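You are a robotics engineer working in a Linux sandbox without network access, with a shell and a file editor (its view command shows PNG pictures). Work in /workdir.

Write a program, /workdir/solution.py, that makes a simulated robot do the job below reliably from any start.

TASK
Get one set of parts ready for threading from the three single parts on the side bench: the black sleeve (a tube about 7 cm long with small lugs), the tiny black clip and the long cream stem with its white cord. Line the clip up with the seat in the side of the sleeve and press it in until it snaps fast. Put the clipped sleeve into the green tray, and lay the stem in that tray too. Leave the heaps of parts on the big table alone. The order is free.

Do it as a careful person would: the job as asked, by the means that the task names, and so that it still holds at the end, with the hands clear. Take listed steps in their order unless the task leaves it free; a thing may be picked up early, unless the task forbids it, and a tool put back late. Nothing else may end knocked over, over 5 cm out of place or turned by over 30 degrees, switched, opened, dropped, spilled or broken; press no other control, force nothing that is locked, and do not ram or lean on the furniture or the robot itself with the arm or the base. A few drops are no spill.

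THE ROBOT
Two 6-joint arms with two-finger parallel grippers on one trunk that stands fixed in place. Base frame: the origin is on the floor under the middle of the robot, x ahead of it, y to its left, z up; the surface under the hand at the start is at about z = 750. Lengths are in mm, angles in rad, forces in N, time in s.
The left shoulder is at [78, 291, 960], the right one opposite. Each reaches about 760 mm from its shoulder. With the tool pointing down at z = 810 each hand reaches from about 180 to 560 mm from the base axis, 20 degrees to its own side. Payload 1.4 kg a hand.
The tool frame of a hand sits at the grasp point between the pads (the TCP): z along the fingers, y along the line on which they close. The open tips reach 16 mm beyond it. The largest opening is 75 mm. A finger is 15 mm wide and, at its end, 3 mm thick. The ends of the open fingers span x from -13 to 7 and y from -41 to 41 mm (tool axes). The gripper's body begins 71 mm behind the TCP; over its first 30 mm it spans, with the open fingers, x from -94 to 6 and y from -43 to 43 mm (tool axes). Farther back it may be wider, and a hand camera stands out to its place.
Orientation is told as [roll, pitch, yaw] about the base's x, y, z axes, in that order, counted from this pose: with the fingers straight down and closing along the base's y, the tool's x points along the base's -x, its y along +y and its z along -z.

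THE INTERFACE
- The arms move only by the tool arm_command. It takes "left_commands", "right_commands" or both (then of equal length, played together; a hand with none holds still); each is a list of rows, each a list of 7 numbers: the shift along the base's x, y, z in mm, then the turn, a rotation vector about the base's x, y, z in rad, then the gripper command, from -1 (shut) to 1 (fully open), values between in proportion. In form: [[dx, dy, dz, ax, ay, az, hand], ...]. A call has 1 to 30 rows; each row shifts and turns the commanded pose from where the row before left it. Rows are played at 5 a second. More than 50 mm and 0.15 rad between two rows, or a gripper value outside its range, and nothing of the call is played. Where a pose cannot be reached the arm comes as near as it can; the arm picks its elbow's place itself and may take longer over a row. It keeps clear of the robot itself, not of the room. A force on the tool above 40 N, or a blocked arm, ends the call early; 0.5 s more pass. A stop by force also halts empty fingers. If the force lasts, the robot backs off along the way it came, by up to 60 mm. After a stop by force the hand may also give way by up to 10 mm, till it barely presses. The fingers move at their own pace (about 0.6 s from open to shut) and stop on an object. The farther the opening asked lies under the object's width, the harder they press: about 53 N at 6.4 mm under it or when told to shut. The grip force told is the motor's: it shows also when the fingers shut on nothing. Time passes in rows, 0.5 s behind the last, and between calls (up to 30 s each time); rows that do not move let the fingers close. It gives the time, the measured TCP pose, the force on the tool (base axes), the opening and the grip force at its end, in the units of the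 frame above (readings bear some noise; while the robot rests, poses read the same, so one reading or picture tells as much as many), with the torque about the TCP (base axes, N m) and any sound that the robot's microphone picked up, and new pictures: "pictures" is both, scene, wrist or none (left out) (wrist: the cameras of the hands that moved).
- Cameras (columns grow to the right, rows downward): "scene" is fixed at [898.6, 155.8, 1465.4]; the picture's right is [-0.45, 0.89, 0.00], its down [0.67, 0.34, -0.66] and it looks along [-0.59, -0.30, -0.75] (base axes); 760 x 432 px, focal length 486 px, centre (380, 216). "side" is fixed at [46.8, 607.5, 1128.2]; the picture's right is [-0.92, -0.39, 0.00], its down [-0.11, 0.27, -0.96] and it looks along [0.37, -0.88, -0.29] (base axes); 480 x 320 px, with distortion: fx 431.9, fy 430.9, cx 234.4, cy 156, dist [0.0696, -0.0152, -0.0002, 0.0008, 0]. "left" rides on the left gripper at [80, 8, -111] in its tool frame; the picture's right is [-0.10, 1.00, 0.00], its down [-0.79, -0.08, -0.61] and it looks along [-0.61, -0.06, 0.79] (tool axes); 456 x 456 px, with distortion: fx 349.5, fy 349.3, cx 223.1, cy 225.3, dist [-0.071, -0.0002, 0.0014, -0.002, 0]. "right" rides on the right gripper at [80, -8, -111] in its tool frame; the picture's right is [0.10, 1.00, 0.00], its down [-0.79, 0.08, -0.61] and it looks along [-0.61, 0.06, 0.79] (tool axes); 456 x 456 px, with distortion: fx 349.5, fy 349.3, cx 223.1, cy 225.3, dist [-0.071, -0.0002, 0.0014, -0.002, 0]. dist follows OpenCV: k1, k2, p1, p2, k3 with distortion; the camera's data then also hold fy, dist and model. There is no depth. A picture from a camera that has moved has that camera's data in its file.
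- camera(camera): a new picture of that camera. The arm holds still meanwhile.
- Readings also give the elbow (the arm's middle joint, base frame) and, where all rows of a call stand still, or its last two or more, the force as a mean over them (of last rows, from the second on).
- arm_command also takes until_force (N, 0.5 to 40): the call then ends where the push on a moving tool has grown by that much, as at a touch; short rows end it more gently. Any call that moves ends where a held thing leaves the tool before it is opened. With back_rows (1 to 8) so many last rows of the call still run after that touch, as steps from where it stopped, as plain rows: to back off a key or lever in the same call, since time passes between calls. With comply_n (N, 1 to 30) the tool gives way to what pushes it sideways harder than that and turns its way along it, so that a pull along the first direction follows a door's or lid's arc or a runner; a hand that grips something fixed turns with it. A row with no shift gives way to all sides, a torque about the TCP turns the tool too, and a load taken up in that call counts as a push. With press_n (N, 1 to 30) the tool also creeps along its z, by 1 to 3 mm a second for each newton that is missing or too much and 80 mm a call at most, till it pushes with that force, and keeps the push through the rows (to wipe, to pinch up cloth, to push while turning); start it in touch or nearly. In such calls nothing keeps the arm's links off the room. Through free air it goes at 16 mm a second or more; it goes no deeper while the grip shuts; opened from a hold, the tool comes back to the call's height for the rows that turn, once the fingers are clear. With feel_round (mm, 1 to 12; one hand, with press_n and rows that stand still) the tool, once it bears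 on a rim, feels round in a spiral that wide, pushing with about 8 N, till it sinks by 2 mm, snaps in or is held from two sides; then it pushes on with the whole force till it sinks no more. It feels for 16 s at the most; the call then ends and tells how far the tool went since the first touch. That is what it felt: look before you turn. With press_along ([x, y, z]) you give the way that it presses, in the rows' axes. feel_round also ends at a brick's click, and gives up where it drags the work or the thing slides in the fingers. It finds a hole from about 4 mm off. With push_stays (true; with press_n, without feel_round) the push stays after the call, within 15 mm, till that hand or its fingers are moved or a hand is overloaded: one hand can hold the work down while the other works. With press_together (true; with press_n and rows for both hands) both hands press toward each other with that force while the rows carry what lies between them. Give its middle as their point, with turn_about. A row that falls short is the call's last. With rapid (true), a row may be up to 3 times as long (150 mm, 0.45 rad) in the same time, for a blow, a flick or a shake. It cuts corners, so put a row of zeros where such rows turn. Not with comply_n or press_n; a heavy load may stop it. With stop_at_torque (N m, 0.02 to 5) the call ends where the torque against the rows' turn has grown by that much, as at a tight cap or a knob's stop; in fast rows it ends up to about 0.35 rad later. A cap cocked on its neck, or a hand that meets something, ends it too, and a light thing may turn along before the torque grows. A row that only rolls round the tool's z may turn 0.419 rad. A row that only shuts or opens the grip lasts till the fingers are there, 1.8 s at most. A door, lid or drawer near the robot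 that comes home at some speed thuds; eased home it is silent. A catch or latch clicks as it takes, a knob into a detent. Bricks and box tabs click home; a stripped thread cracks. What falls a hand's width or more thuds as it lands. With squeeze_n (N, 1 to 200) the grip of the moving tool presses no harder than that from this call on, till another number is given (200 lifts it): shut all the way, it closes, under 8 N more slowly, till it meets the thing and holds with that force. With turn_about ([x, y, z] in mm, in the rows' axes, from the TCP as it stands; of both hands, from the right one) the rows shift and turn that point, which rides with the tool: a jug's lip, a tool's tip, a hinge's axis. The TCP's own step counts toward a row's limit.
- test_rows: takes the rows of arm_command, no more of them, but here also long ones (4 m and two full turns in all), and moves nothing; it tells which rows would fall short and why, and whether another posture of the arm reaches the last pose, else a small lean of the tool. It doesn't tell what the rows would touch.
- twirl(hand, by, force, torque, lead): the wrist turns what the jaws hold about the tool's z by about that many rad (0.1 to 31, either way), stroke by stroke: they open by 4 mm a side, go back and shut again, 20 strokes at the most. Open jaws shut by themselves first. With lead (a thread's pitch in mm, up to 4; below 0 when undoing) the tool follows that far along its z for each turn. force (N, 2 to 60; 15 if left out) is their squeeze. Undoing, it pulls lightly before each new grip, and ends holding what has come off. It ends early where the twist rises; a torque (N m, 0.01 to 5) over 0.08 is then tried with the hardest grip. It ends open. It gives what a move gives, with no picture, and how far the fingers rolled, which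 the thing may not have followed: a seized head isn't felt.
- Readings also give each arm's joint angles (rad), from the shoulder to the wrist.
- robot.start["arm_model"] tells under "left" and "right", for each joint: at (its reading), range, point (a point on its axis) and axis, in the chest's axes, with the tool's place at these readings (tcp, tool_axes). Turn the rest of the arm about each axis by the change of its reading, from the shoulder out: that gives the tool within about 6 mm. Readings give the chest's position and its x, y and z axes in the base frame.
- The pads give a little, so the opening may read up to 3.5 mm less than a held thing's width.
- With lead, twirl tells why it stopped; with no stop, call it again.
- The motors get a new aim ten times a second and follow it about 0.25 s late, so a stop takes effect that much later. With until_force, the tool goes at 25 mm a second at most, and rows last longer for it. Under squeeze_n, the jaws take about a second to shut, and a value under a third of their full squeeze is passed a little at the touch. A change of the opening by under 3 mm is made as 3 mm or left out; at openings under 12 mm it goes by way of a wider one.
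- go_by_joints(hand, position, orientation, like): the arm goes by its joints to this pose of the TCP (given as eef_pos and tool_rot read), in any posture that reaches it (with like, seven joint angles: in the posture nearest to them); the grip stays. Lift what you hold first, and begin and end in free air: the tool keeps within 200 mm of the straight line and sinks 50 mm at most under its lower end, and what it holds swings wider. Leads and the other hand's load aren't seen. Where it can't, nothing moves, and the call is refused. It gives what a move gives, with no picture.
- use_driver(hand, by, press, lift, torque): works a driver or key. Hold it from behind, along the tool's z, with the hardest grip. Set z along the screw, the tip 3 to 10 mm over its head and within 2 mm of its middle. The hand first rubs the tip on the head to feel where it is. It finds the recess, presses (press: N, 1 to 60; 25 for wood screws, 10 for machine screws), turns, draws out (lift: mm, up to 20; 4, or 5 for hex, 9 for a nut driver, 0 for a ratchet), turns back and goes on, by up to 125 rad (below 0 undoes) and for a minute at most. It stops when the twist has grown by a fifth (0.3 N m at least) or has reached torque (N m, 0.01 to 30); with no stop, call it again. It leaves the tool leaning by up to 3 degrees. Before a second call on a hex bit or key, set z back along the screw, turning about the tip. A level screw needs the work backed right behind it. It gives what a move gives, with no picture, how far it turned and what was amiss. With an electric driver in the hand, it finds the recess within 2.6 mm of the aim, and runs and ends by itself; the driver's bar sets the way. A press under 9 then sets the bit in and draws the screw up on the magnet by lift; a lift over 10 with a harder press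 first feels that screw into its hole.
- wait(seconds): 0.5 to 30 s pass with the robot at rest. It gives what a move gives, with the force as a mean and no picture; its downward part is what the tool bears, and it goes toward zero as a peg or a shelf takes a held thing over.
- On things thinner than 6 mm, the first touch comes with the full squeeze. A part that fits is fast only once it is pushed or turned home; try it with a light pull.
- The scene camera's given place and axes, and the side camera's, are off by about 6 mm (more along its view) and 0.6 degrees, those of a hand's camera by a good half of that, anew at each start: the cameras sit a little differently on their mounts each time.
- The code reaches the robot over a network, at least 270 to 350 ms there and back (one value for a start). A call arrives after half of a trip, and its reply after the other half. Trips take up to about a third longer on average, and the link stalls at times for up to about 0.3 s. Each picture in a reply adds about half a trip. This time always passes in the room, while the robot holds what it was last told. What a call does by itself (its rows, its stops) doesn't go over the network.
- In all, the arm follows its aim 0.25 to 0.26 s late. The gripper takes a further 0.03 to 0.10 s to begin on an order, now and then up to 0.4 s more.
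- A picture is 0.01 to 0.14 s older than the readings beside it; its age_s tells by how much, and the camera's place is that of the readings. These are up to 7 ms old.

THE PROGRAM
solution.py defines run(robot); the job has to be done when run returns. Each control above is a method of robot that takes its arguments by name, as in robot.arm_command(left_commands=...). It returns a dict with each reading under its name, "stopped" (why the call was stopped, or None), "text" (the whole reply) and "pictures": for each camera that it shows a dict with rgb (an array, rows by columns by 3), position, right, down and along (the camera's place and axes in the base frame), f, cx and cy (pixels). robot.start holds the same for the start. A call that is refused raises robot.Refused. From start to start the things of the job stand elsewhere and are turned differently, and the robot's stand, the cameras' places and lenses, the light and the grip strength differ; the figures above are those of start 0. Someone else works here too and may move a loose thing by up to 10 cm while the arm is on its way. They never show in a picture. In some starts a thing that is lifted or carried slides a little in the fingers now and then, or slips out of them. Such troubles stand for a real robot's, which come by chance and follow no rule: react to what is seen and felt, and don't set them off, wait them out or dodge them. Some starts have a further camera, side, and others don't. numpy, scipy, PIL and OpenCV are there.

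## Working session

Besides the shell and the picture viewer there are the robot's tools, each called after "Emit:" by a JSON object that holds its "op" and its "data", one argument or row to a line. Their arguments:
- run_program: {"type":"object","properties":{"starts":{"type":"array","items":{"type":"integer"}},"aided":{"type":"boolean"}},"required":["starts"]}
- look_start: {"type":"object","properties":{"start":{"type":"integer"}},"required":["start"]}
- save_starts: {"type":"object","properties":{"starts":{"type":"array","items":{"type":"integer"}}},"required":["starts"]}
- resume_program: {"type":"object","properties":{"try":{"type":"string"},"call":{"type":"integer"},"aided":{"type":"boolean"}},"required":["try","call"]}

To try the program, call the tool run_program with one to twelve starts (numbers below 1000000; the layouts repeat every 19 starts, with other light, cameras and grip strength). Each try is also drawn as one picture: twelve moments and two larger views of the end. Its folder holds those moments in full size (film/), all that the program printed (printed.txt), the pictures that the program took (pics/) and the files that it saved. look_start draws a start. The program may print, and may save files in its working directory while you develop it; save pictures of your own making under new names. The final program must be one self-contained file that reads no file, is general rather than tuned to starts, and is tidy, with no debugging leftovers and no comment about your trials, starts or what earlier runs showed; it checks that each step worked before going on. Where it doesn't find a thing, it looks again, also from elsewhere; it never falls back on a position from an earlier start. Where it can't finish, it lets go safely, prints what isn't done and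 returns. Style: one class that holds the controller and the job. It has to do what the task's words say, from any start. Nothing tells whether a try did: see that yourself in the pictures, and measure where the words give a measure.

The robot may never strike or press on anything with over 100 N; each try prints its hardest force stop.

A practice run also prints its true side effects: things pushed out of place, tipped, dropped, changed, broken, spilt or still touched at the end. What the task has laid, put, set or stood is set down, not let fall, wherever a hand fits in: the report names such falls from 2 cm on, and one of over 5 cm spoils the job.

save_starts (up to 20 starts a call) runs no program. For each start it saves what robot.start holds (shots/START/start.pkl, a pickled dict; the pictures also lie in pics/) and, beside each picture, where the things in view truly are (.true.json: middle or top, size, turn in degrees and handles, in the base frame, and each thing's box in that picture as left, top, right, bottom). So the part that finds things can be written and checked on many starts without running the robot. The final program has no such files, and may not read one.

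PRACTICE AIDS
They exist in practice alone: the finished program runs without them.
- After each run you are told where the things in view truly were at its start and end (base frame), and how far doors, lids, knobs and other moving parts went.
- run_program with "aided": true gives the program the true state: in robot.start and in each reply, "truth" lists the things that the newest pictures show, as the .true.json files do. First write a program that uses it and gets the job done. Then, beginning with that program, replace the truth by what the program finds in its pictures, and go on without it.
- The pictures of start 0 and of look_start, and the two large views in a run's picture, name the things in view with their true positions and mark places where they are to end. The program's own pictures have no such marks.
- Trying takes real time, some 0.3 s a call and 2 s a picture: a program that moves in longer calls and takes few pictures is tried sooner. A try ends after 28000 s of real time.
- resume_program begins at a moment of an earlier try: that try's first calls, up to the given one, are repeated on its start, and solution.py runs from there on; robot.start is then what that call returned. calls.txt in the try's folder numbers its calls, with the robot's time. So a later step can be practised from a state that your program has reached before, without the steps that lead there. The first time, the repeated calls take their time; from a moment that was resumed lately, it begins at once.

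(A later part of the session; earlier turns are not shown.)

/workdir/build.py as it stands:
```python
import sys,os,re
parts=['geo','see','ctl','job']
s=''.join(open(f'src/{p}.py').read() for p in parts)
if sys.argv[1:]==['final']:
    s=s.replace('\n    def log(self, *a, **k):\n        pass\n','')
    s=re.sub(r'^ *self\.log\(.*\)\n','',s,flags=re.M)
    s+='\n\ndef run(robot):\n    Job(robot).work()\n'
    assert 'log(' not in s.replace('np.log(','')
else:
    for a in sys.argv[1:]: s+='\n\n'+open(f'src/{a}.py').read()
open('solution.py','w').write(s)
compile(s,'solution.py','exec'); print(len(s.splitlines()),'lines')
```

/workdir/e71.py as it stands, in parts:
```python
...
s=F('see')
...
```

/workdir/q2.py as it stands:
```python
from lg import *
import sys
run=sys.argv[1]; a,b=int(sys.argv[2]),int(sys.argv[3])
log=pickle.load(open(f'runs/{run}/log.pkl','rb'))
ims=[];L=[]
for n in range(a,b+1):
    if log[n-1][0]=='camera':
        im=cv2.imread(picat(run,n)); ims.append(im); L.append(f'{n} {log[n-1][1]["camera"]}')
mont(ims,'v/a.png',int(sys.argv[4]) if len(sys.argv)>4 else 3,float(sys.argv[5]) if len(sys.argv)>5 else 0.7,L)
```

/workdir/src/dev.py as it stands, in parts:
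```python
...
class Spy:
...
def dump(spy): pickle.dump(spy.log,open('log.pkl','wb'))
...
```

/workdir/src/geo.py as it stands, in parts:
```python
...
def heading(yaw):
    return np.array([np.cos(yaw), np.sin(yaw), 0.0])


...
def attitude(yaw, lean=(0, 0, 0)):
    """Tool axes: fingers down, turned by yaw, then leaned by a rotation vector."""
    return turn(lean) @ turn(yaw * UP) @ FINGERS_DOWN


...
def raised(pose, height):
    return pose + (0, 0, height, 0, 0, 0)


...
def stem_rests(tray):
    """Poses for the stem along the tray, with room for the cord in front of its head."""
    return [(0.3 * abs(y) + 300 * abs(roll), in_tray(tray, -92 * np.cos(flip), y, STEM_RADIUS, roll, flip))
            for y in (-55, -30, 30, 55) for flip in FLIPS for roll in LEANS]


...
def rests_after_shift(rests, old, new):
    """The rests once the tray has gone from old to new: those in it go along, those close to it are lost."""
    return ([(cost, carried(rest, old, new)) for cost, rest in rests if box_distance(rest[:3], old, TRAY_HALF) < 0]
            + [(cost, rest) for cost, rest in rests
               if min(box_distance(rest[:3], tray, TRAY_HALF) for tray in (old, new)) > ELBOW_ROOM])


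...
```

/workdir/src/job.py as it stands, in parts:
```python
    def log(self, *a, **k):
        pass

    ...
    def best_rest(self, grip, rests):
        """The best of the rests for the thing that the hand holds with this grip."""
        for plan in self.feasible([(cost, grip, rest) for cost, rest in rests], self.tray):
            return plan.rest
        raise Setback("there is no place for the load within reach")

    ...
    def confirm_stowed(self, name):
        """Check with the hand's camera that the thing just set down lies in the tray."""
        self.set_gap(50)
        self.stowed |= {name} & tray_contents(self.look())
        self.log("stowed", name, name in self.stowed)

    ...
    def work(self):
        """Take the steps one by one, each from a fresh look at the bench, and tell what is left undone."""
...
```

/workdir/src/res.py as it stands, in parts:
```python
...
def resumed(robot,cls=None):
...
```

View /workdir/v/a.png

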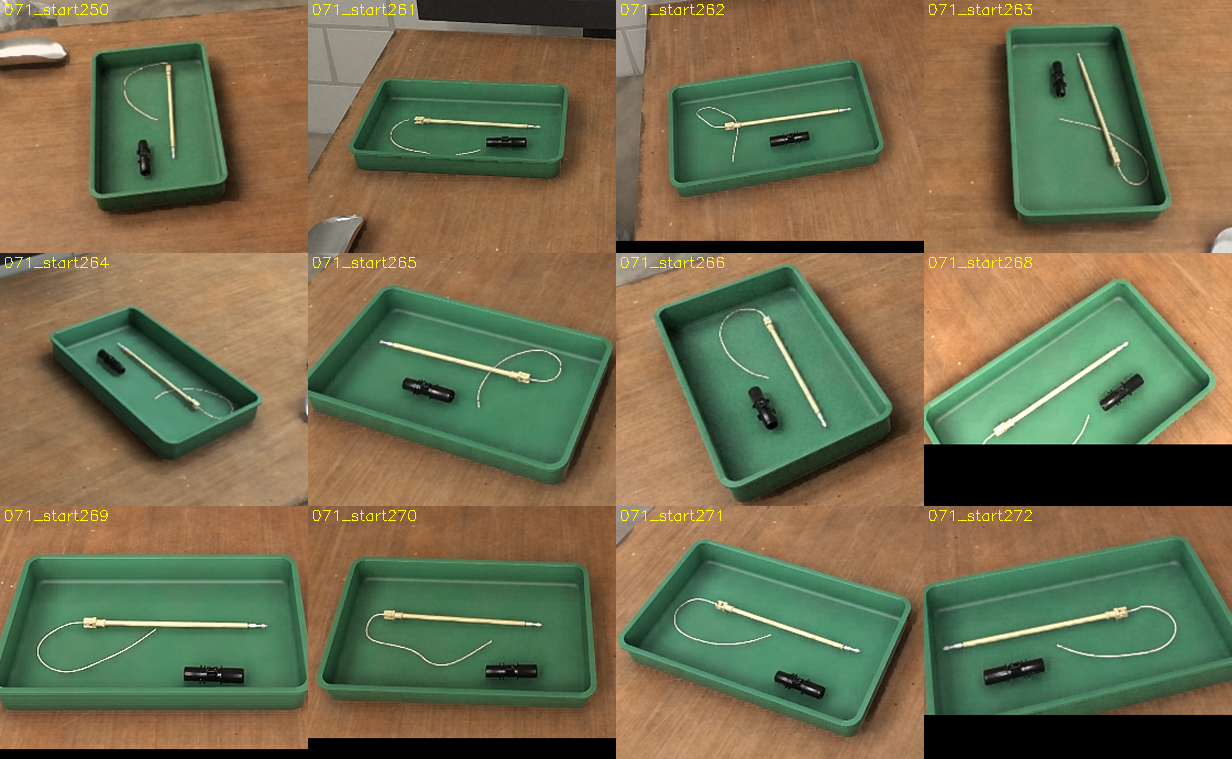

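```bash
cd /workdir && sed -n 1,40p runs/070_start250/more.txt | cut -c1-220; cat src/res.py mkres.py src/x11.py; sed -n 40,60p runs/070_start250/calls.txt | cut -c1-200
```

```text
[3] r search tray 0 [ 512.3 -132.1  748.2    0.     0.     1.6]
[3] r left the stem is not in the tray the clip is not fast in the sleeve the sleeve is not in the tray
[6] l search stem 1 [292.2 -63.  753.5   0.    0.    0.3]
[13] r hand [[ 3.13  1.44 -1.69] [ 0.39 -0.9  -3.22] [ 0.9  -0.74 -3.69]] [ 1.33 -0.65 -2.87] [ 1.89 -2.15 -2.07] 0.93
[16] r tray [ 0.  98.5 24.   0.   0. ] [17.1  0.4  0.   0.   0.  -0. ] [ -80. -120.    0.    0.    0.    0.]
[23] r clasp tray 2.8 [ 428.5 -134.4  771.3]
[37] r search tray 0 [ 433.1 -251.1  747.8    0.     0.     1.6]
[37] r left the stem is not in the tray the tray is not back in its place the clip is not fast in the sleeve the sleeve is not in the tray
[38] r search stem 0 [279.6 -51.2 753.5   0.    0.    0.2]
[41] r stem [288.6 -45.5 753.5   0.    0.    0.2]
[41] r stem plan [50.  0. -3.  0.  0.] [ 405.4 -343.8  756.     0.     0.     1.6]
[49] r clasp stem 4.8 [339.8 -37.4 753.3]
[54] SETBACK the tray has been moved
  [59] stops so far: 1, the hardest at 47 N
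  [59] stopped in row 1 (right hand): the force on the tool passed its limit at 47 N (the readings are from after the stop); the commanded pose is now the measured one
  [60] stops so far: 2, the hardest at 47 N
  [60] stopped in row 25 (right hand): the force on the tool passed its limit at 41 N (the readings are from after the stop); the commanded pose is now the measured one
  [61] stops so far: 2, the hardest at 47 N
  [62] stops so far: 2, the hardest at 47 N
  [63] stops so far: 2, the hardest at 47 N
  [64] MOVED stem [382.0, -31.0, 798.0] [364.0, -49.0, 798.0]
  [64] stops so far: 2, the hardest at 47 N
[65] r search tray 0 [ 411.8 -211.6  750.     0.     0.     1.4]
[65] r left the stem is not in the tray the tray is not back in its place the clip is not fast in the sleeve the sleeve is not in the tray
[66] SETBACK the stem already lies in the tray
  [67] stops so far: 2, the hardest at 47 N
  [68] stops so far: 2, the hardest at 47 N
[69] r search tray 0 [ 411.7 -211.5  750.2    0.     0.     1.4]
[69] r left the tray is not back in its place the clip is not fast in the sleeve the sleeve is not in the tray
  [70] stops so far: 2, the hardest at 47 N
  [71] stops so far: 2, the hardest at 47 N
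  [72] stops so far: 2, the hardest at 47 N
[74] r tray [ 0.  98.5 24.   0.   0. ] [15.3 -2.5  0.   0.   0.  -0. ] [100.6  79.4   0.    0.    0.    0.2]
  [75] stops so far: 2, the hardest at 47 N
  [76] stops so far: 2, the hardest at 47 N
  [77] stops so far: 2, the hardest at 47 N
  [78] stops so far: 2, the hardest at 47 N
  [79] stops so far: 2, the hardest at 47 N
  [80] stops so far: 2, the hardest at 47 N
[80] r clasp tray 2.8 [ 331.3 -198.   773.9]
import base64
RES=pickle.loads(base64.b64decode(b'gASVkwoAAAAAAAB9lCiMBGxlZnSUfZQojANhaW2UjBZudW1weS5fY29yZS5tdWx0aWFycmF5lIwMX3JlY29uc3RydWN0lJOUjAVudW1weZSMB25kYXJyYXmUk5RLAIWUQwFilIeUUpQoSwFLA4WUaAeMBWR0eXBllJOUjAJmOJSJiIeUUpQoSwOMATyUTk5OSv////9K/////0sAdJRiiUMYz8zMzMz8akBmZmZmZtZyQPj/////341AlHSUYmgGaAlLAIWUaAuHlFKUKEsBSwNLA4aUaBOJQ0iWCXwzLvTvv3paqs9OJKu/VoW6VuOJgT+bPNvZvEmrv7zGl5uT7u8/FcSlz243o7+yFULDY9p6v8UtN8wobKO/arcSbO3577+UdJRihpSMBGdyaXCUR7/C0OVgQYk3jAR0aWx0lGgGaAlLAIWUaAuHlFKUKEsBSwOFlGgTiUMY4PCcdi8bpD93icnCVHJ1v7Z1QONiBam/lHSUYowHZmluZ2Vyc5RoBmgJSwCFlGgLh5RSlChLAUsDhZRoE4lDGArXo3A9Cu8/FK5H4XoU9r+uR+F6FK4LwJR0lGJ1jAVyaWdodJR9lChoA2gGaAlLAIWUaAuHlFKUKEsBSwOFlGgTiUMYkJmZmZm5akD//////49ywMDMzMzMMI5AlHSUYmgGaAlLAIWUaAuHlFKUKEsBSwNLA4aUaBOJQ0heevnbyfrvv/SbVMf/Hp2/Jf400MEJlr/EwTNcC1acv5eqX/7O9+8/4IEsPbT6ob9LuRSB5wmXP991LXe3qaG/5Wk6iwz577+UdJRihpRoH0c/yZmZmZmZmmggaAZoCUsAhZRoC4eUUpQoSwFLA4WUaBOJQxhWVLv9DHujP2jOqzqRjaS/l/8E09s7l7+UdJRiaCdoBmgJSwCFlGgLh5RSlChLAUsDhZRoE4lDGNejcD0K19M/j8L1KFyP/r9xPQrXo3ABQJR0lGJ1jAZzbGVldmWUaAZoCUsAhZRoC4eUUpQoSwFLBoWUaBOJQzAzMzMzM6twQJqZmZmZmek/zczMzMzgh0A5nVKiRt+RvwAAAAAAAAAAW24MtQx1xz+UdJRijANhcm2USwCMBW1vZGVslH2UKIwEbGVmdJR9lCiMAmF0lF2UKEc/4+wC8vmHQEc/2w3YL9deIEcAAAAAAAAAAEc/+H+2mYSg5Ec/8uk56t1ZDEc/+QyIpH7P6kc/48yN4qwyI2WMBXJhbmdllF2UKF2UKEfABKorFwT/Q0dACCfFrEcbSGVdlChHv/iTAWSEDhdHQAB51eSjgydlXZQoRwAAAAAAAAAARwAAAAAAAAAAZV2UKEc/od+5OJtSAEdACG9EkSmIkGVdlChHv/iTAWSEDhdHP/iTAWSEDhdlXZQoRz+h37k4m1IAR0AI2oBJZntfZV2UKEfAAHnV5KODJ0dAAHnV5KODJ2VljAVwb2ludJRdlChdlChHQE4AAAAAAABHQHLAAAAAAABHwERzMzMzMzNlXZQoR0BTDMzMzMzNR0ByBMzMzMzNRwAAAAAAAAAAZV2UKEdAUwzMzMzMzUdAcgTMzMzMzUcAAAAAAAAAAGVdlChHQGSGZmZmZmZHQGwmZmZmZmZHQG4ZmZmZmZplXZQoR0B28AAAAAAAR0BT5mZmZmZmR0BpmZmZmZmaZV2UKEdAePgAAAAAAEdATCZmZmZmZkdAYGMzMzMzM2VdlChHQHb2ZmZmZmZHQFPGZmZmZmZHQFfgAAAAAABlZYwEYXhpc5RdlChdlChHAAAAAAAAAABHAAAAAAAAAABHv/AAAAAAAABlXZQoRz/iqZML4N7TRz/p/lyR0U48RwAAAAAAAAAAZV2UKEcAAAAAAAAAAEcAAAAAAAAAAEcAAAAA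AAAAAGVdlChHP+Kpkwvg3tNHP+n+XJHRTjxHAAAAAAAAAABlXZQoRz/iqZML4N7TRz/p/lyR0U48RwAAAAAAAAAAZV2UKEc/6f5ckdFOPEe/4qmTC+De00c/d1jiGWUr1GVdlChHv1o24uscQy1HP3+KCQLeANJHP/AAAAAAAABlZYwGc2xpZGVzlF2UKImJiYmJiYlljAN0Y3CUXZQoR0B0OzMzMzMzR0BTjMzMzMzNR8BBwAAAAAAAZYwJdG9vbF9heGVzlF2UKF2UKEe/8AAAAAAAAEc/cGJN0vGp/Ee/Wjbi6xxDLWVdlChHP3BiTdLxqfxHP/AAAAAAAABHv38hLXcxj8VlXZQoRz9aNuLrHEMtR79/igkC3gDSR7/wAAAAAAAAZWV1jAVyaWdodJR9lChoVV2UKEc/zn6l+EytWEc/xuYx+KCQLkcAAAAAAAAAAEc/+BGc4HX2/Uc/91IAfdRBNUc/+QVoHs1KoUc/zpsoDxLCemVoV12UKF2UKEfABKorFwT/Q0dACCfFrEcbSGVdlChHv/iTAWSEDhdHQAB51eSjgydlXZQoRwAAAAAAAAAARwAAAAAAAAAAZV2UKEc/od+5OJtSAEdACG9EkSmIkGVdlChHv/iTAWSEDhdHP/iTAWSEDhdlXZQoRz+h37k4m1IAR0AI2oBJZntfZV2UKEfAAHnV5KODJ0dAAHnV5KODJ2VlaGBdlChdlChHQE4AAAAAAABHwHLAAAAAAABHwERzMzMzMzNlXZQoR0BT2ZmZmZmaR8BydMzMzMzNRwAAAAAAAAAAZV2UKEdAU9mZmZmZmkfAcnTMzMzMzUcAAAAAAAAAAGVdlChHQF9GZmZmZmZHwHHDMzMzMzNHQHA8zMzMzM1lXZQoR0B3AzMzMzMzR8BsIzMzMzMzR0ByPmZmZmZmZV2UKEdAeWszMzMzM0fAavmZmZmZmkdAa0AAAAAAAGVdlChHQHcDMzMzMzNHwGwczMzMzM1HQGbTMzMzMzNlZWhpXZQoXZQoRwAAAAAAAAAARwAAAAAAAAAARz/wAAAAAAAAZV2UKEe/zjiGWUr08Uc/7xgqmTC+DkcAAAAAAAAAAGVdlChHAAAAAAAAAABHAAAAAAAAAABHAAAAAAAAAABlXZQoR7/OOIZZSvTxRz/vGCqZML4ORwAAAAAAAAAAZV2UKEe/zjiGWUr08Uc/7xgqmTC+DkcAAAAAAAAAAGVdlChHv+8YKpkwvg5Hv844hllK9PFHv0o24uscQy1lXZQoR79Nfb9If8uSRz98rAgxJul5R7/wAAAAAAAAZWVocl2UKImJiYmJiYllaHRdlChHQHRBmZmZmZpHwGv8zMzMzM1HQEnZmZmZmZplaHZdlChdlChHv/AAAAAAAABHP0o24uscQy1HP019v0h/y5JlXZQoRz9KNuLrHEMtRz/wAAAAAAAARz98rAgxJul5ZV2UKEe/TX2/SH/Lkkc/fKwIMSbpeUe/8AAAAAAAAGVldXWMBWNoZXN0lH2UKIwOY2hlc3QgcG9zaXRpb26UXZQoR7+5mZmZmZmaRz+5mZmZmZmaR0COAMzMzMzNZYwKY2hlc3QgYXhlc5RdlChdlChHP/AAAAAAAABHAAAAAAAAAABHAAAAAAAAAABlXZQoRwAAAAAAAAAARz/wAAAAAAAARwAAAAAAAAAAZV2UKEcAAAAAAAAAAEcAAAAAAAAAAEc/8AAAAAAAAGVldXUu'))

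def resumed(robot,cls=None):
    robot.start.setdefault('arm_model',RES['model'])
    for k,v in RES['chest'].items(): robot.start.setdefault(k,v)
    spy=Spy(robot); j=(cls or Dev)(spy)
    for a in j.arms:
        vars(a).update(RES[a.name]); j.arm=a; a.lead=a.rising=j.lead(); a.measured_at=j.pose()[0]
    j.arm=j.arms[RES.get('arm',1)]
    return spy,j
"""state of the job at a call of a logged run, as source text for a resume experiment"""
from lg import *
import re
def state(run,n):
    log=pickle.load(open(f'runs/{run}/log.pkl','rb')); i=int(run.split('start')[1])
    k=max(m for m in range(1,n+1) if log[m-1][0]=='camera'); j,_=jobat(run,k)
    out={}
    first=next(c[2] for c in log if c[0]=='arm_command')
    st=pickle.load(open(f'shots/{i}/start.pkl','rb'))
    for a in j.arms:
        j.arm=a; j.state=st; aim=j.read_pose(); grip=1
        for c in log[:n]:
            rows=c[1].get(a.name+'_commands')
            if rows:
                for r in rows: aim=(aim[0]+r[:3],turn(r[3:6])@aim[1]); grip=r[6]
                if c[2]['stopped'] or 'out of reach' in c[2]['text']: j.state=c[2]; aim=j.read_pose()
        out[a.name]=dict(aim=aim,grip=grip,tilt=a.tilt,fingers=a.fingers)
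    for l in open(f'runs/{run}/more.txt'):
        m=re.match(r'\[(\d+)\] (\w) (?:track|recognise) sleeve \[([^\]]*)\] \[([^\]]*)\]',l)
        if m and int(m[1])<=n: out['sleeve']=np.r_[np.array(m[3].split(),float),np.radians(np.array(m[4].split(),float))]; out['arm']='lr'.index(m[2])
    out['model']=st['arm_model']; out['chest']={k:st[k] for k in('chest position','chest axes')}
    return out
if __name__=='__main__':
    import sys,base64
    s=state(sys.argv[1],int(sys.argv[2]))
    open('src/res.py','w').write('import base64\nRES=pickle.loads(base64.b64decode(%r))\n'%base64.b64encode(pickle.dumps(s))+'''
def resumed(robot,cls=None):
    robot.start.setdefault('arm_model',RES['model'])
    for k,v in RES['chest'].items(): robot.start.setdefault(k,v)
    spy=Spy(robot); j=(cls or Dev)(spy)
    for a in j.arms:
        vars(a).update(RES[a.name]); j.arm=a; a.lead=a.rising=j.lead(); a.measured_at=j.pose()[0]
    j.arm=j.arms[RES.get('arm',1)]
    return spy,j
''')
    print({k:v for k,v in s.items() if k not in('model',)})
def run(robot):
    spy,j=resumed(robot); j.stowed={'stem'}
    try: j.work()
    except Exception: traceback.print_exc()
    dump(spy)
40 62.0 s arm_command
41 62.3 s camera
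42 64.7 s arm_command
43 65.9 s arm_command
44 66.9 s arm_command
45 67.2 s camera
46 68.7 s arm_command
47 70.9 s arm_command
48 71.9 s arm_command
49 73.7 s arm_command
50 75.5 s arm_command
51 76.7 s arm_command
52 79.0 s arm_command
53 82.8 s arm_command
54 83.1 s camera
55 87.2 s arm_command
56 88.6 s arm_command
57 89.7 s arm_command
58 90.7 s arm_command
59 91.8 s arm_command
60 97.3 s arm_command
```

```bash
cd /workdir && cat > src/x12.py <<'EOF'
def run(robot):
    spy,j=resumed(robot); j.arm=j.arms[1]
    j.tray=np.array([433.1,-251.1,750,0,0,1.6]); j.tray_home=np.array([512.3,-132.1,750,0,0,1.6]); j.scene_drop=-4.0
    grip=np.array([50.,0,-3,0,0]); j.arm.taken_at=(np.array([339.8,-37.4,753.3]),attitude(0.2))
    try:
        for tries_left in (3,2,1,0):
            if j.lay_stem(raised(j.best_rest(grip,stem_rests(j.tray)),3.3),grip,tries_left):
                j.confirm_stowed('stem'); break
        j.work()
    except Exception: traceback.print_exc()
    dump(spy)
EOF
cat > src/x13.py <<'EOF'
class Shaky(Dev):
    """pretends that the tray was 5-10 cm off while a load was picked up"""
    rng=np.random.default_rng(); once=set()
    def shake(s):
        d=np.r_[s.rng.uniform(50,100)*heading(s.rng.uniform(0,7)),0,0,s.rng.uniform(-.2,.2)]
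        return s.tray+d
    def lay_stem(s,rest,grip,fussy):
        if 'stem' not in s.once:
            s.once.add('stem'); old=s.tray
            for _ in range(20):
                s.tray=s.shake()
                try: rest=raised(s.best_rest(grip,stem_rests(s.tray)),3); break
                except Setback: s.tray=old
            s.log('shaken',s.tray-old)
        return super().lay_stem(rest,grip,fussy)
    def lay_sleeve(s,grip,rests,too_high):
        if 'sleeve' not in s.once:
            s.once.add('sleeve'); old=s.tray
            for _ in range(20):
                s.tray=s.shake(); new=rests_after_shift(rests,old,s.tray)
                try: s.best_rest(grip,new); rests=new; break
                except Setback: s.tray=old
            s.log('shaken',s.tray-old)
        return super().lay_sleeve(grip,rests,too_high)
    shown=('shaken','tray moved')
def run(robot):
    spy=Spy(robot); j=Shaky(spy)
    try: j.work()
    except Exception: traceback.print_exc()
    dump(spy)
EOF
ls shots | grep -x 250
```

```text
(no output)
```

Emit:
{"op": "save_starts", "data": {
  "starts": [250]
}}

```text
shots/250: start.pkl, pics/000_scene.true.json, pics/000_right.true.json, pics/000_left.true.json, pics/000_side.true.json
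```

```bash
cd /workdir && python3 mkres.py 070_start250 53 | cut -c1-300 && python3 build.py dev res x12
```

```text
{'left': {'aim': (array([210.3, 299.5, 954.5]), array([[-1.  ,  0.01, -0.  ],
       [ 0.01,  1.  ,  0.  ],
       [ 0.  ,  0.  , -1.  ]])), 'grip': 1.0, 'tilt': array([0., 0., 0.]), 'fingers': array([0., 0., 0.])}, 'right': {'aim': (array([ 465.5, -105.3, 1073. ]), array([[ 0.1 , -0.93,  0.35],
       [-0.98, -0.04,  0.17],
       [-0.15, -0.36, -0.92]])), 'grip': -1.0, 'tilt': array([ 0.02, -0.01, -0.05]), 'fingers': array([ 1.89, -2.15, -2.07])}, 'chest': {'chest position': [0.1, 0.0, 960.0], 'chest axes': [[1.0, 0.0, 0.0], [0.0, 1.0, 0.0], [0.0, 0.0, 1.0]]}}
1599 lines
```

Emit:
{"op": "resume_program", "data": {
  "try": "070_start250",
  "call": 53,
  "aided": true
}}

```text
start 250: the program ran to its end; ended at 325 s after 164 calls; force stops 0; side effects: none; picture: runs/073_start250/film.png
truly, at the start (base frame, mm): spare black sleeve middle [334.0, 154.0, 758.0], turned 30.0 degrees; green tray middle [525.0, -123.0, 776.0], turned 2.0 degrees; spare stem middle [389.0, -24.0, 754.0], turned 10.0 degrees; stem's tied cord middle [289.0, -141.0, 752.0]; loose clip middle [280.0, 120.0, 752.0], turned 180.0 degrees
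truly, at the end (base frame, mm): spare black sleeve middle [541.0, -61.0, 762.0], turned -88.0 degrees; green tray middle [521.0, -133.0, 772.0], turned 1.0 degrees; spare stem middle [494.0, -135.0, 759.0], turned 91.0 degrees; stem's tied cord middle [535.0, -203.0, 755.0]; white tip middle [492.0, -20.0, 757.0], turned to -1.2 degrees (shut 0.0, open 90.0); loose clip middle [541.0, -63.0, 771.0], turned 92.0 degrees
truly, parts that move: white tip turns from 0 (shut) to 90 (open) degrees: -78.3 at the start, -79.1 to -1.2 on the way, -1.2 at the end
  [110] heard: snap
  [122] right hand out of reach, approached as far as the arm can: row 3 (row 3: joint 4 at its end (1 is at the shoulder); short by 4.0 mm and 0.0 rad)
Setback: the right arm fell short.
   at [122]
  [123] right hand out of reach, approached as far as the arm can: row 1 (row 1: joint 4 at its end (1 is at the shoulder); short by 17.0 mm and 0.0 rad)
Done.
```

```bash
cd /workdir && sed -n 1,12p runs/073_start250/more.txt | cut -c1-200; echo ...; grep -n -B6 -A14 "SETBACK" runs/073_start250/more.txt | cut -c1-200; python3 q2.py 073_start250 115 128 2>&1 | cut -c1-220
```

```text
[2] r tray moved [-22.   38.   -0.7   0.    0.   -0.2]
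[8] r walls [14.5 -2.4  0.   0.   0.  -0. ]
[18] r stowed stem True
[21] r search tray 0 [ 405.7 -212.3  751.     0.     0.     1.4]
[21] r left the tray is not back in its place the clip is not fast in the sleeve the sleeve is not in the tray
[29] r hand [[-1.04 -1.63  0.79] [ 1.4  -1.18 -1.81] [-1.21  0.06 -0.88]] [ 0.73 -1.4  -3.5 ] [ 0.54  0.04 -0.44] 0.91
[32] r tray [ 0.  98.5 24.   0.   0. ] [15.7 -2.6  0.   0.   0.  -0. ] [106.6  80.2   0.    0.    0.    0.2]
[37] r clasp tray 2.8 [ 324.2 -197.4  773.1]
[44] r search tray 0 [ 508.7 -139.8  748.1    0.     0.     1.6]
[44] r left the clip is not fast in the sleeve the sleeve is not in the tray
[45] r search clip 0 [269.8 114.5 752.5   0.    0.   -2.9]
[46] r search sleeve 0 [321.7 153.1 758.4   0.    0.   -2.6]
...
47-[110] l push 12 [-0.1  1.2 -3.1] [-1.3  1.2 13.3]
48-[112] l after press | true [ 2.2 -0.2  9. ] dy180 t0,0 S333,154
49-[115] l search tray 0 [ 508.7 -140.5  749.3    0.     0.     1.6]
50-[115] l left the sleeve is not in the tray
51-[116] l search sleeve 0 [320.4 152.5 758.4   0.    0.   -2.6]
52-  [122] right hand out of reach, approached as far as the arm can: row 3 (row 3: joint 4 at its end (1 is at the shoulder); short by 4.0 mm and 0.0 rad)
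53:[122] SETBACK the right arm fell short
54-  [123] right hand out of reach, approached as far as the arm can: row 1 (row 1: joint 4 at its end (1 is at the shoulder); short by 17.0 mm and 0.0 rad)
55-[125] r search tray 0 [ 508.7 -140.5  749.5    0.     0.     1.6]
56-[125] r left the sleeve is not in the tray
57-[131] l search sleeve 2 [330.  150.2 758.4   0.    0.   -2.6]
58-[133] l recognise sleeve [337.5 149.  757.2] [-1.7  0.  29.3] 1.74
59-[133] l sleeve plan [-26.4   0.   -6.    0.3   0. ]
60-[138] l recognise sleeve [337.7 145.3 759.5] [-1.5  0.  29. ] 1.67
61-[144] l clasp sleeve 18. [317.5 129.3 755.1]
62-[151] l walls [ 1.  -6.2  0.   0.   0.   0. ]
63-[161] l stowed sleeve True
64-[164] l search tray 0 [ 507.7 -141.6  750.     0.     0.     1.6]
65-[164] l left
```

```bash
cd /workdir && python3 build.py dev x13
```

```text
1605 lines
```

Emit:
{"op": "run_program", "data": {
  "starts": [273,274,275,276,277,278,279,280,281,282,283,284],
  "aided": true
}}

```text
start 273: the program ran to its end; ended at 306 s after 202 calls; force stops 0; side effects: none; picture: runs/074_start273/film.png
truly, at the start (base frame, mm): spare black sleeve middle [367.0, -20.0, 758.0], turned -142.0 degrees; green tray middle [623.0, 125.0, 776.0], turned 92.0 degrees; spare stem middle [524.0, -11.0, 754.0], turned 100.0 degrees; loose clip middle [380.0, -120.0, 752.0], turned -90.0 degrees; stem's tied cord middle [641.0, -111.0, 752.0]
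truly, at the end (base frame, mm): spare black sleeve middle [555.0, 113.0, 762.0], turned 2.0 degrees; green tray middle [624.0, 136.0, 772.0], turned 92.0 degrees; spare stem middle [618.0, 164.0, 759.0], turned -178.0 degrees; white tip middle [504.0, 159.0, 757.0], turned to -1.2 degrees (shut 0.0, open 90.0); loose clip middle [557.0, 113.0, 771.0], turned 2.0 degrees
truly, parts that move: white tip turns from 0 (shut) to 90 (open) degrees: -1.2 at the start, -70.9 to -1.2 on the way, -1.2 at the end
[51] l shaken [ 41.1 -46.8   0.    0.    0.    0.1]
[53] l tray moved [-41.8  47.3  -1.1   0.    0.   -0.1]
  [158] heard: snap
[183] l shaken [-18.4 -74.5   0.    0.    0.    0.2]
[186] l tray moved [18.5 74.3  0.7  0.   0.  -0.2]
Done.

start 274: the program ran to its end; ended at 308 s after 201 calls; force stops 0; side effects: none; picture: runs/074_start274/film.png
truly, at the start (base frame, mm): spare black sleeve middle [400.0, 204.0, 758.0], turned 168.0 degrees; green tray middle [575.0, -73.0, 776.0], turned 2.0 degrees; spare stem middle [439.0, 26.0, 754.0], turned 10.0 degrees; stem's tied cord middle [339.0, -91.0, 752.0]; loose clip middle [330.0, 170.0, 752.0], turned 180.0 degrees
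truly, at the end (base frame, mm): spare black sleeve middle [604.0, 1.0, 762.0], turned 96.0 degrees; green tray middle [573.0, -74.0, 772.0], turned 2.0 degrees; spare stem middle [544.0, -58.0, 759.0], turned 91.0 degrees; stem's tied cord middle [575.0, -141.0, 755.0]
truly, parts that move: white tip turns from 0 (shut) to 90 (open) degrees: -1.2 at the start, -90 to -1.1 on the way, -1.2 at the end
[56] r shaken [52.1 81.5  0.   0.   0.   0.1]
[58] r tray moved [-52.4 -81.6  -0.5   0.    0.   -0.1]
  [162] heard: snap
[182] l shaken [ -1.3 -91.4   0.    0.    0.   -0. ]
[186] l tray moved [ 1.3 91.4 -0.   0.   0.   0. ]
Done.

start 275: the program ran to its end; ended at 338 s after 203 calls; force stops 0; side effects: none; picture: runs/074_start275/film.png
truly, at the start (base frame, mm): spare black sleeve middle [288.0, -89.0, 758.0], turned -64.0 degrees; green tray middle [575.0, -223.0, 776.0], turned 2.0 degrees; spare stem middle [439.0, -124.0, 754.0], turned 10.0 degrees; loose clip middle [330.0, 20.0, 752.0], turned 180.0 degrees; stem's tied cord middle [339.0, -241.0, 752.0]
truly, at the end (base frame, mm): spare black sleeve middle [602.0, -260.0, 762.0], turned -89.0 degrees; green tray middle [577.0, -228.0, 772.0], turned 1.0 degrees; spare stem middle [552.0, -223.0, 759.0], turned -90.0 degrees; white tip middle [552.0, -338.0, 757.0], turned to -1.2 degrees (shut 0.0, open 90.0); loose clip middle [602.0, -262.0, 771.0], turned -89.0 degrees; stem's tied cord middle [582.0, -149.0, 756.0]
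truly, parts that move: white tip turns from 0 (shut) to 90 (open) degrees: -1.2 at the start, -90 to -1.2 on the way, -1.2 at the end
[49] r shaken [-75.9  40.2   0.    0.    0.   -0.2]
[51] r tray moved [ 75.7 -40.4  -0.7   0.    0.    0.2]
  [162] heard: snap
[183] r shaken [ 80.9 -12.    0.    0.    0.   -0.1]
[187] r tray moved [-80.8  11.9  -0.6   0.    0.    0.1]
Done.

start 276: the program ran to its end; ended at 333 s after 223 calls; force stops 0; side effects: none; picture: runs/074_start276/film.png
truly, at the start (base frame, mm): spare black sleeve middle [265.0, -5.0, 758.0], turned 52.0 degrees; green tray middle [525.0, -173.0, 776.0], turned 2.0 degrees; spare stem middle [389.0, -74.0, 754.0], turned 10.0 degrees; loose clip middle [280.0, 70.0, 752.0], turned 180.0 degrees; stem's tied cord middle [289.0, -191.0, 752.0]
truly, at the end (base frame, mm): spare black sleeve middle [509.0, -259.0, 762.0], turned 95.0 degrees; green tray middle [484.0, -211.0, 772.0], turned 4.0 degrees; spare stem middle [459.0, -242.0, 759.0], turned -87.0 degrees; white tip middle [466.0, -356.0, 757.0], turned to -1.2 degrees (shut 0.0, open 90.0); loose clip middle [509.0, -257.0, 771.0], turned -84.0 degrees; stem's tied cord middle [483.0, -123.0, 756.0]
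truly, parts that move: white tip turns from 0 (shut) to 90 (open) degrees: -1.2 at the start, -85.6 to -1.2 on the way, -1.2 at the end
  [5] MOVED tray [525.0, -173.0, 776.0] [481.0, -211.0, 776.0]
[13] r tray moved [-47.2 -41.8  -7.7   0.    0.    0. ]
Setback: the tray has been moved.
   at [13]
[63] r shaken [-26.3  55.2   0.    0.    0.   -0.1]
[65] r tray moved [ 25.9 -56.4  -1.2   0.    0.    0.1]
  [181] heard: snap
[201] r shaken [30.7 53.   0.   0.   0.   0.1]
[205] r tray moved [-30.7 -53.2  -0.    0.    0.   -0.1]
Done.

start 277: the program ran to its end; ended at 330 s after 214 calls; force stops 0; side effects: none; picture: runs/074_start277/film.png
truly, at the start (base frame, mm): spare black sleeve middle [382.0, -16.0, 758.0], turned 28.0 degrees; green tray middle [623.0, 125.0, 776.0], turned 92.0 degrees; spare stem middle [524.0, -11.0, 754.0], turned 100.0 degrees; loose clip middle [380.0, -120.0, 752.0], turned -90.0 degrees; stem's tied cord middle [641.0, -111.0, 752.0]
truly, at the end (base frame, mm): spare black sleeve middle [650.0, 94.0, 762.0], turned 3.0 degrees; green tray middle [724.0, 121.0, 772.0], turned 92.0 degrees; spare stem middle [727.0, 149.0, 759.0], turned -179.0 degrees
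truly, parts that move: white tip turns from 0 (shut) to 90 (open) degrees: -1.2 at the start, -71.6 to -0.3 on the way, -1.2 at the end
  [5] MOVED tray [623.0, 125.0, 776.0] [672.0, 116.0, 776.0]
  [6] MOVED tray [672.0, 116.0, 776.0] [715.0, 107.0, 773.0]
[13] l tray moved [ 97.  -18.3  -1.7   0.    0.   -0. ]
Setback: the tray has been moved.
   at [13]
[57] l shaken [ 56.3 -17.7   0.    0.    0.    0.2]
[59] l tray moved [-56.3  17.7  -0.    0.    0.   -0.2]
  [146] heard: snap
[171] l shaken [-41.7  40.7   0.    0.    0.   -0. ]
[175] l tray moved [ 41.3 -40.8   0.2   0.    0.    0. ]
Done.

start 278: the program ran to its end; ended at 313 s after 207 calls; force stops 0; side effects: none; picture: runs/074_start278/film.png
truly, at the start (base frame, mm): spare black sleeve middle [420.0, 150.0, 758.0], turned 7.0 degrees; green tray middle [575.0, -73.0, 776.0], turned 2.0 degrees; spare stem middle [439.0, 26.0, 754.0], turned 10.0 degrees; stem's tied cord middle [339.0, -91.0, 752.0]; loose clip middle [330.0, 170.0, 752.0], turned 180.0 degrees
truly, at the end (base frame, mm): spare black sleeve middle [596.0, -6.0, 762.0], turned -90.0 degrees; green tray middle [570.0, -79.0, 772.0], turned 2.0 degrees; spare stem middle [537.0, -68.0, 759.0], turned 85.0 degrees; stem's tied cord middle [578.0, -149.0, 756.0]
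truly, parts that move: white tip turns from 0 (shut) to 90 (open) degrees: -1.2 at the start, -85.5 to -1.2 on the way, -1.2 at the end
[55] r shaken [-13.8 -58.6   0.    0.    0.   -0.1]
[57] r tray moved [13.6 58.5 -0.4  0.   0.   0.1]
  [71] MOVED stem [532.0, -157.0, 770.0] [524.0, -162.0, 759.0]
  [168] heard: snap
[188] l shaken [20.4 82.4  0.   0.   0.   0.1]
[192] l tray moved [-21.  -82.8  -1.    0.    0.   -0.1]
Done.

start 279: the program ran to its end; ended at 342 s after 217 calls; force stops 0; side effects: none; picture: runs/074_start279/film.png
truly, at the start (base frame, mm): spare black sleeve middle [384.0, 51.0, 758.0], turned -85.0 degrees; green tray middle [525.0, -173.0, 776.0], turned 2.0 degrees; spare stem middle [389.0, -74.0, 754.0], turned 10.0 degrees; stem's tied cord middle [289.0, -191.0, 752.0]
truly, at the end (base frame, mm): spare black sleeve middle [546.0, -222.0, 762.0], turned -90.0 degrees; green tray middle [522.0, -183.0, 772.0], turned 1.0 degrees; spare stem middle [500.0, -200.0, 759.0], turned 90.0 degrees; stem's tied cord middle [510.0, -295.0, 756.0]; loose clip middle [546.0, -224.0, 771.0], turned 89.0 degrees; white tip middle [500.0, -86.0, 757.0], turned to -1.2 degrees (shut 0.0, open 90.0)
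truly, parts that move: white tip turns from 0 (shut) to 90 (open) degrees: -1.2 at the start, -90 to -1.2 on the way, -1.2 at the end
[54] r shaken [ 48.1 -83.1   0.    0.    0.   -0.1]
[56] r tray moved [-48.2  83.1  -0.3   0.    0.    0.1]
  [171] heard: snap
[197] r shaken [-80.1  -5.5   0.    0.    0.   -0.1]
[201] r tray moved [80.   5.5 -0.1  0.   0.   0.1]
Done.

start 280: the program ran to its end; ended at 382 s after 235 calls; force stops 0; side effects: none; picture: runs/074_start280/film.png
truly, at the start (base frame, mm): spare black sleeve middle [332.0, 80.0, 758.0], turned -102.0 degrees; green tray middle [525.0, -173.0, 776.0], turned 2.0 degrees; spare stem middle [389.0, -74.0, 754.0], turned 10.0 degrees; loose clip middle [280.0, 70.0, 752.0], turned 180.0 degrees; stem's tied cord middle [289.0, -191.0, 752.0]
truly, at the end (base frame, mm): spare black sleeve middle [518.0, -207.0, 762.0], turned -85.0 degrees; green tray middle [493.0, -219.0, 772.0], turned 2.0 degrees; spare stem middle [466.0, -208.0, 759.0], turned 91.0 degrees; loose clip middle [518.0, -209.0, 771.0], turned 94.0 degrees; white tip middle [464.0, -94.0, 757.0], turned to -1.2 degrees (shut 0.0, open 90.0); stem's tied cord middle [555.0, -302.0, 773.0]
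truly, parts that move: white tip turns from 0 (shut) to 90 (open) degrees: -1.2 at the start, -85 to -1.1 on the way, -1.2 at the end
  [5] MOVED tray [525.0, -173.0, 776.0] [487.0, -208.0, 776.0]
[13] r tray moved [-37.8 -35.    1.    0.    0.    0. ]
Setback: the tray has been moved.
   at [13]
[59] r shaken [-84.5 -20.    0.    0.    0.    0.1]
[61] r tray moved [84.1 20.6 -1.   0.   0.  -0.1]
  [186] heard: snap
[213] r shaken [-15.   85.5   0.    0.    0.    0.1]
[217] r tray moved [ 14.8 -85.1  -0.5   0.    0.   -0.1]
Done.

start 281: the program ran to its end; ended at 315 s after 205 calls; force stops 0; side effects: none; picture: runs/074_start281/film.png
truly, at the start (base frame, mm): spare black sleeve middle [439.0, 100.0, 758.0], turned 50.0 degrees; green tray middle [525.0, -123.0, 776.0], turned 2.0 degrees; spare stem middle [389.0, -24.0, 754.0], turned 10.0 degrees; stem's tied cord middle [289.0, -141.0, 752.0]; loose clip middle [280.0, 120.0, 752.0], turned 180.0 degrees
truly, at the end (base frame, mm): spare black sleeve middle [548.0, -84.0, 762.0], turned 93.0 degrees; green tray middle [521.0, -133.0, 772.0], turned 1.0 degrees; spare stem middle [492.0, -138.0, 759.0], turned 93.0 degrees; stem's tied cord middle [541.0, -224.0, 756.0]; white tip middle [487.0, -24.0, 757.0], turned to -1.2 degrees (shut 0.0, open 90.0); loose clip middle [548.0, -82.0, 771.0], turned 93.0 degrees
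truly, parts that move: white tip turns from 0 (shut) to 90 (open) degrees: -1.2 at the start, -90 to -1.2 on the way, -1.2 at the end
[54] r shaken [47.1 83.4  0.   0.   0.  -0.1]
[56] r tray moved [-47.2 -83.5  -0.1   0.    0.    0.1]
  [158] heard: snap
[184] r shaken [ 21.9 -54.2   0.    0.    0.    0.1]
[188] r tray moved [-22.   54.5   0.5   0.    0.   -0.1]
Done.

start 282: the program ran to its end; ended at 311 s after 191 calls; force stops 0; side effects: none; picture: runs/074_start282/film.png
truly, at the start (base frame, mm): spare black sleeve middle [365.0, 0.0, 758.0], turned -71.0 degrees; green tray middle [623.0, 125.0, 776.0], turned 92.0 degrees; spare stem middle [524.0, -11.0, 754.0], turned 100.0 degrees; loose clip middle [380.0, -120.0, 752.0], turned -90.0 degrees; stem's tied cord middle [641.0, -111.0, 752.0]
truly, at the end (base frame, mm): spare black sleeve middle [554.0, 116.0, 762.0], turned 0.0 degrees; green tray middle [626.0, 137.0, 772.0], turned 92.0 degrees; spare stem middle [618.0, 164.0, 759.0], turned -177.0 degrees; white tip middle [503.0, 158.0, 757.0], turned to -1.2 degrees (shut 0.0, open 90.0); loose clip middle [556.0, 116.0, 771.0], turned 1.0 degrees
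truly, parts that move: white tip turns from 0 (shut) to 90 (open) degrees: -1.2 at the start, -73.8 to -1.2 on the way, -1.2 at the end
[48] l shaken [91.  34.6  0.   0.   0.  -0.1]
[50] l tray moved [-91.8 -34.1  -1.1   0.    0.    0.1]
  [149] heard: snap
[170] l shaken [-56.1  59.    0.    0.    0.   -0.1]
[174] l tray moved [ 55.9 -58.9  -0.6   0.    0.    0.1]
Done.

start 283: the program ran to its end; ended at 332 s after 218 calls; force stops 0; side effects: none; picture: runs/074_start283/film.png
truly, at the start (base frame, mm): spare black sleeve middle [316.0, -96.0, 758.0], turned 17.0 degrees; green tray middle [623.0, 126.0, 776.0], turned 92.0 degrees; spare stem middle [524.0, -11.0, 754.0], turned 100.0 degrees; loose clip middle [380.0, -120.0, 752.0], turned -90.0 degrees
truly, at the end (base frame, mm): spare black sleeve middle [619.0, 76.0, 762.0], turned 2.0 degrees; green tray middle [695.0, 96.0, 772.0], turned 91.0 degrees; spare stem middle [700.0, 123.0, 759.0], turned -178.0 degrees
truly, parts that move: white tip turns from 0 (shut) to 90 (open) degrees: -1.2 at the start, -69.7 to -1.2 on the way, -1.2 at the end
  [5] MOVED tray [623.0, 126.0, 776.0] [683.0, 108.0, 776.0]
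  [6] MOVED tray [683.0, 108.0, 776.0] [711.0, 98.0, 772.0]
[13] l tray moved [ 88.7 -29.3  -2.4   0.    0.    0. ]
Setback: the tray has been moved.
   at [13]
[59] l shaken [-53.5  14.4   0.    0.    0.    0.1]
[61] l tray moved [ 53.3 -14.2  -0.2   0.    0.   -0.1]
  [147] heard: snap
[174] l shaken [-63.4   6.1   0.    0.    0.   -0.2]
[179] l tray moved [63.  -5.1 -0.9  0.   0.   0.2]
Done.

start 284: the program ran to its end; ended at 392 s after 238 calls; force stops 0; side effects: finished tray was pushed out of place; picture: runs/074_start284/film.png
truly, at the start (base frame, mm): spare black sleeve middle [427.0, 92.0, 758.0], turned -139.0 degrees; green tray middle [525.0, -173.0, 776.0], turned 2.0 degrees; spare stem middle [389.0, -74.0, 754.0], turned 10.0 degrees; stem's tied cord middle [289.0, -191.0, 752.0]; loose clip middle [280.0, 70.0, 752.0], turned 180.0 degrees
truly, at the end (base frame, mm): spare black sleeve middle [523.0, -19.0, 763.0], turned 49.0 degrees; green tray middle [507.0, -112.0, 772.0], turned 3.0 degrees; spare stem middle [477.0, -152.0, 759.0], turned -87.0 degrees; white tip middle [482.0, -266.0, 757.0], turned to -1.2 degrees (shut 0.0, open 90.0); stem's tied cord middle [512.0, -40.0, 755.0]
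truly, parts that move: white tip turns from 0 (shut) to 90 (open) degrees: -1.2 at the start, -88.1 to -1.2 on the way, -1.2 at the end
[55] r shaken [-16.4  94.4   0.    0.    0.    0. ]
[57] r tray moved [ 15.3 -97.1  -2.2   0.    0.   -0. ]
  [164] heard: snap
[190] r shaken [77.3 19.7  0.   0.   0.   0.1]
[194] r tray moved [-77.3 -24.6  -0.5   0.    0.   -0.1]
  [195] right hand out of reach, approached as far as the arm can: row 15 (row 15: the arm can't take that pose from this posture; short by 1.0 mm and 0.087 rad)
Setback: the right arm fell short.
   at [195]
Done.
```

```bash
cd /workdir && sed -n '/shaken \[77/,$p' runs/074_start284/more.txt | cut -c1-220; cat q6.py; python3 q6.py 074_start284 186 215 right tray sleeve 2>&1 | cut -c1-250
```

```text
[190] r shaken [77.3 19.7  0.   0.   0.   0.1]
[194] r tray moved [-77.3 -24.6  -0.5   0.    0.   -0.1]
  [195] right hand out of reach, approached as far as the arm can: row 15 (row 15: the arm can't take that pose from this posture; short by 1.0 mm and 0.087 rad)
[195] SETBACK the right arm fell short
[207] r search tray 0 [ 502.1 -118.2  748.5    0.     0.     1.6]
[207] r left the sleeve is not in the tray
[208] r search sleeve 0 [425.6  85.8 758.4   0.    0.   -2.4]
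[211] l recognise sleeve [428.4  78.7 763.4] [  -1.1    0.  -140.3] 1.52
[211] l sleeve plan [-19.6   0.   -6.    0.    3.1]
[215] l recognise sleeve [427.8  80.6 764.6] [   0.     0.  -140.3] 1.32
[220] l clasp sleeve 18.5 [443.3  94.6 758.2]
[225] l walls None
[235] l stowed sleeve True
[238] l search tray 0 [ 501.7 -119.5  748.9    0.     0.     1.6]
[238] l left
import pickle,sys
run,a,b,arm=sys.argv[1],int(sys.argv[2]),int(sys.argv[3]),sys.argv[4]; names=sys.argv[5:]
log=pickle.load(open(f'/workdir/runs/{run}/log.pkl','rb'))
for n,(k,kw,o) in enumerate(log[a-1:b],a):
    if k=='camera': print(n,'camera',kw['camera']); continue
    T={t['name'].split()[-1]:t for t in o.get('truth',[])}
    rows=next(v for kk,v in kw.items() if kk.endswith('commands')); s=[round(sum(r[i] for r in rows),1) for i in range(3)]
    print(n,len(rows),s,o.get(arm+'_eef_pos'),o.get(arm+'_finger_gap'),o.get(arm+'_force'),[(x,T[x]['centre'],T[x].get('yaw'),T[x].get('tilt')) for x in names if x in T])
186 4 [-0.8, 0.5, -15.8] [442.6, 94.6, 771.4] 40.0 [-2.7, -2.5, 0.2] [('tray', [523.0, -170.0, 772.0], 1.0, 0), ('sleeve', [428.0, 91.0, 758.0], -138.0, 0)]
187 4 [0.0, 0.0, -13.5] [442.1, 93.9, 765.6] 40.0 [-3.2, -2.0, 5.5] [('tray', [523.0, -170.0, 772.0], 1.0, 0), ('sleeve', [428.0, 91.0, 758.0], -138.0, 0)]
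188 1 [-0.5, -0.7, 7.7] [442.1, 93.8, 766.1] 40.0 [0.9, 0.8, 3.2] [('tray', [523.0, -170.0, 772.0], 1.0, 0), ('sleeve', [428.0, 91.0, 758.0], -138.0, 0)]
189 4 [0.0, 0.0, 0.0] [442.5, 93.4, 765.9] 18.2 [-1.1, 0.1, 1.8] [('tray', [523.0, -170.0, 772.0], 1.0, 0), ('sleeve', [429.0, 88.0, 759.0], -139.0, 2)]
190 5 [4.2, 3.7, 40.0] [441.9, 92.2, 785.5] 18.2 [-0.1, 0.5, -2.8] [('tray', [523.0, -170.0, 772.0], 1.0, 0), ('sleeve', [428.0, 87.0, 777.0], -139.0, 1)]
191 2 [0.0, 0.0, 45.9] [442.6, 93.6, 833.1] 18.2 [2.1, 1.5, -2.7] [('tray', [523.0, -170.0, 772.0], 1.0, 0), ('sleeve', [429.0, 88.0, 825.0], -139.0, 1)]
192 25 [183.5, -340.3, -7.7] [628.8, -242.0, 840.6] 18.2 [-4.1, -0.3, 0.8] [('tray', [523.0, -170.0, 772.0], 1.0, 0), ('sleeve', [629.0, -223.0, 838.0], 99.0, 23)]
193 1 [-2.7, -4.7, -15.2] [627.5, -246.5, 826.6] 18.2 [-10.0, -1.3, 1.0] [('tray', [523.0, -170.0, 772.0], 1.0, 0), ('sleeve', [628.0, -227.0, 824.0], 98.0, 23)]
194 camera scene
195 30 [-74.8, 5.7, -0.5] [592.1, -246.0, 828.4] 18.2 [-3.9, 0.6, 1.7] [('tray', [523.0, -170.0, 772.0], 1.0, 0), ('sleeve', [577.0, -238.0, 822.0], 164.0, 14)]
196 12 [-151.0, 336.3, -6.3] [437.3, 87.7, 817.6] 18.2 [2.6, 1.6, 0.3] [('tray', [507.0, -112.0, 772.0], 3.0, 0), ('sleeve', [424.0, 82.0, 810.0], -140.0, 3)]
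197 2 [4.8, 6.1, -37.5] [444.8, 95.4, 782.5] 18.2 [4.4, 4.9, -0.3] [('tray', [507.0, -112.0, 772.0], 3.0, 0), ('sleeve', [432.0, 89.0, 774.0], -139.0, 2)]
198 1 [-2.7, -1.6, -2.4] [441.5, 92.6, 775.9] 18.2 [-4.4, -4.6, 0.4] [('tray', [507.0, -112.0, 772.0], 3.0, 0), ('sleeve', [429.0, 86.0, 769.0], -139.0, 2)]
199 4 [0.0, 0.0, -15.8] [442.7, 93.5, 766.1] 18.2 [-1.3, -1.4, 2.5] [('tray', [507.0, -112.0, 772.0], 3.0, 0), ('sleeve', [430.0, 88.0, 759.0], -139.0, 2)]
200 1 [1.2, 0.9, 6.0] [441.8, 93.0, 766.4] 18.2 [-4.0, -4.4, 0.5] [('tray', [507.0, -112.0, 772.0], 3.0, 0), ('sleeve', [429.0, 87.0, 759.0], -139.0, 2)]
201 4 [0.0, 0.0, 0.0] [442.0, 93.2, 766.6] 30.2 [0.7, 0.1, 0.9] [('tray', [507.0, -112.0, 772.0], 3.0, 0), ('sleeve', [429.0, 87.0, 758.0], -139.0, 0)]
202 5 [1.4, 0.3, 31.2] [440.5, 90.5, 783.9] 30.2 [-0.4, -0.6, -2.0] [('tray', [507.0, -112.0, 772.0], 3.0, 0), ('sleeve', [429.0, 87.0, 758.0], -139.0, 0)]
203 2 [1.6, 3.3, 45.0] [443.6, 94.1, 829.6] 30.2 [3.1, 3.1, -2.1] [('tray', [507.0, -112.0, 772.0], 3.0, 0), ('sleeve', [429.0, 87.0, 758.0], -139.0, 0)]
204 4 [0.0, 0.0, 0.0] [443.6, 94.3, 829.6] 30.2 [0.4, 0.1, -2.0] [('tray', [507.0, -112.0, 772.0], 3.0, 0), ('sleeve', [429.0, 87.0, 758.0], -139.0, 0)]
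205 2 [0.0, 0.2, 45.0] [444.1, 94.1, 874.4] 30.2 [-5.5, -6.3, -2.3] [('tray', [507.0, -112.0, 772.0], 3.0, 0), ('sleeve', [429.0, 87.0, 758.0], -139.0, 0)]
206 14 [-229.6, -394.3, 79.0] [217.0, -295.0, 965.6] 30.2 [2.9, 1.6, 2.4] [('tray', [507.0, -112.0, 772.0], 3.0, 0), ('sleeve', [429.0, 87.0, 758.0], -139.0, 0)]
207 camera scene
208 camera scene
209 9 [200.4, -214.8, -113.3] [216.8, -295.1, 965.5] 30.2 [2.0, 0.7, 0.9] [('tray', [507.0, -112.0, 772.0], 3.0, 0), ('sleeve', [429.0, 87.0, 758.0], -139.0, 0)]
210 4 [0.0, 0.0, 0.0] [216.7, -295.1, 965.5] 30.2 [2.0, 1.5, 1.6] [('tray', [507.0, -112.0, 772.0], 3.0, 0), ('sleeve', [429.0, 87.0, 758.0], -139.0, 0)]
211 camera left
212 4 [0.0, 0.0, 0.0] [216.6, -295.1, 965.4] 30.2 [2.4, 0.5, 0.3] [('tray', [507.0, -112.0, 772.0], 3.0, 0), ('sleeve', [429.0, 87.0, 758.0], -139.0, 0)]
213 1 [27.8, 10.6, -1.8] [216.5, -295.2, 965.4] 30.2 [1.8, 0.9, 0.4] [('tray', [507.0, -112.0, 772.0], 3.0, 0), ('sleeve', [429.0, 87.0, 758.0], -139.0, 0)]
214 2 [-0.4, 3.0, -43.6] [216.5, -295.2, 965.4] 30.2 [1.7, 1.4, 0.9] [('tray', [507.0, -112.0, 772.0], 3.0, 0), ('sleeve', [429.0, 87.0, 758.0], -139.0, 0)]
215 camera left
```

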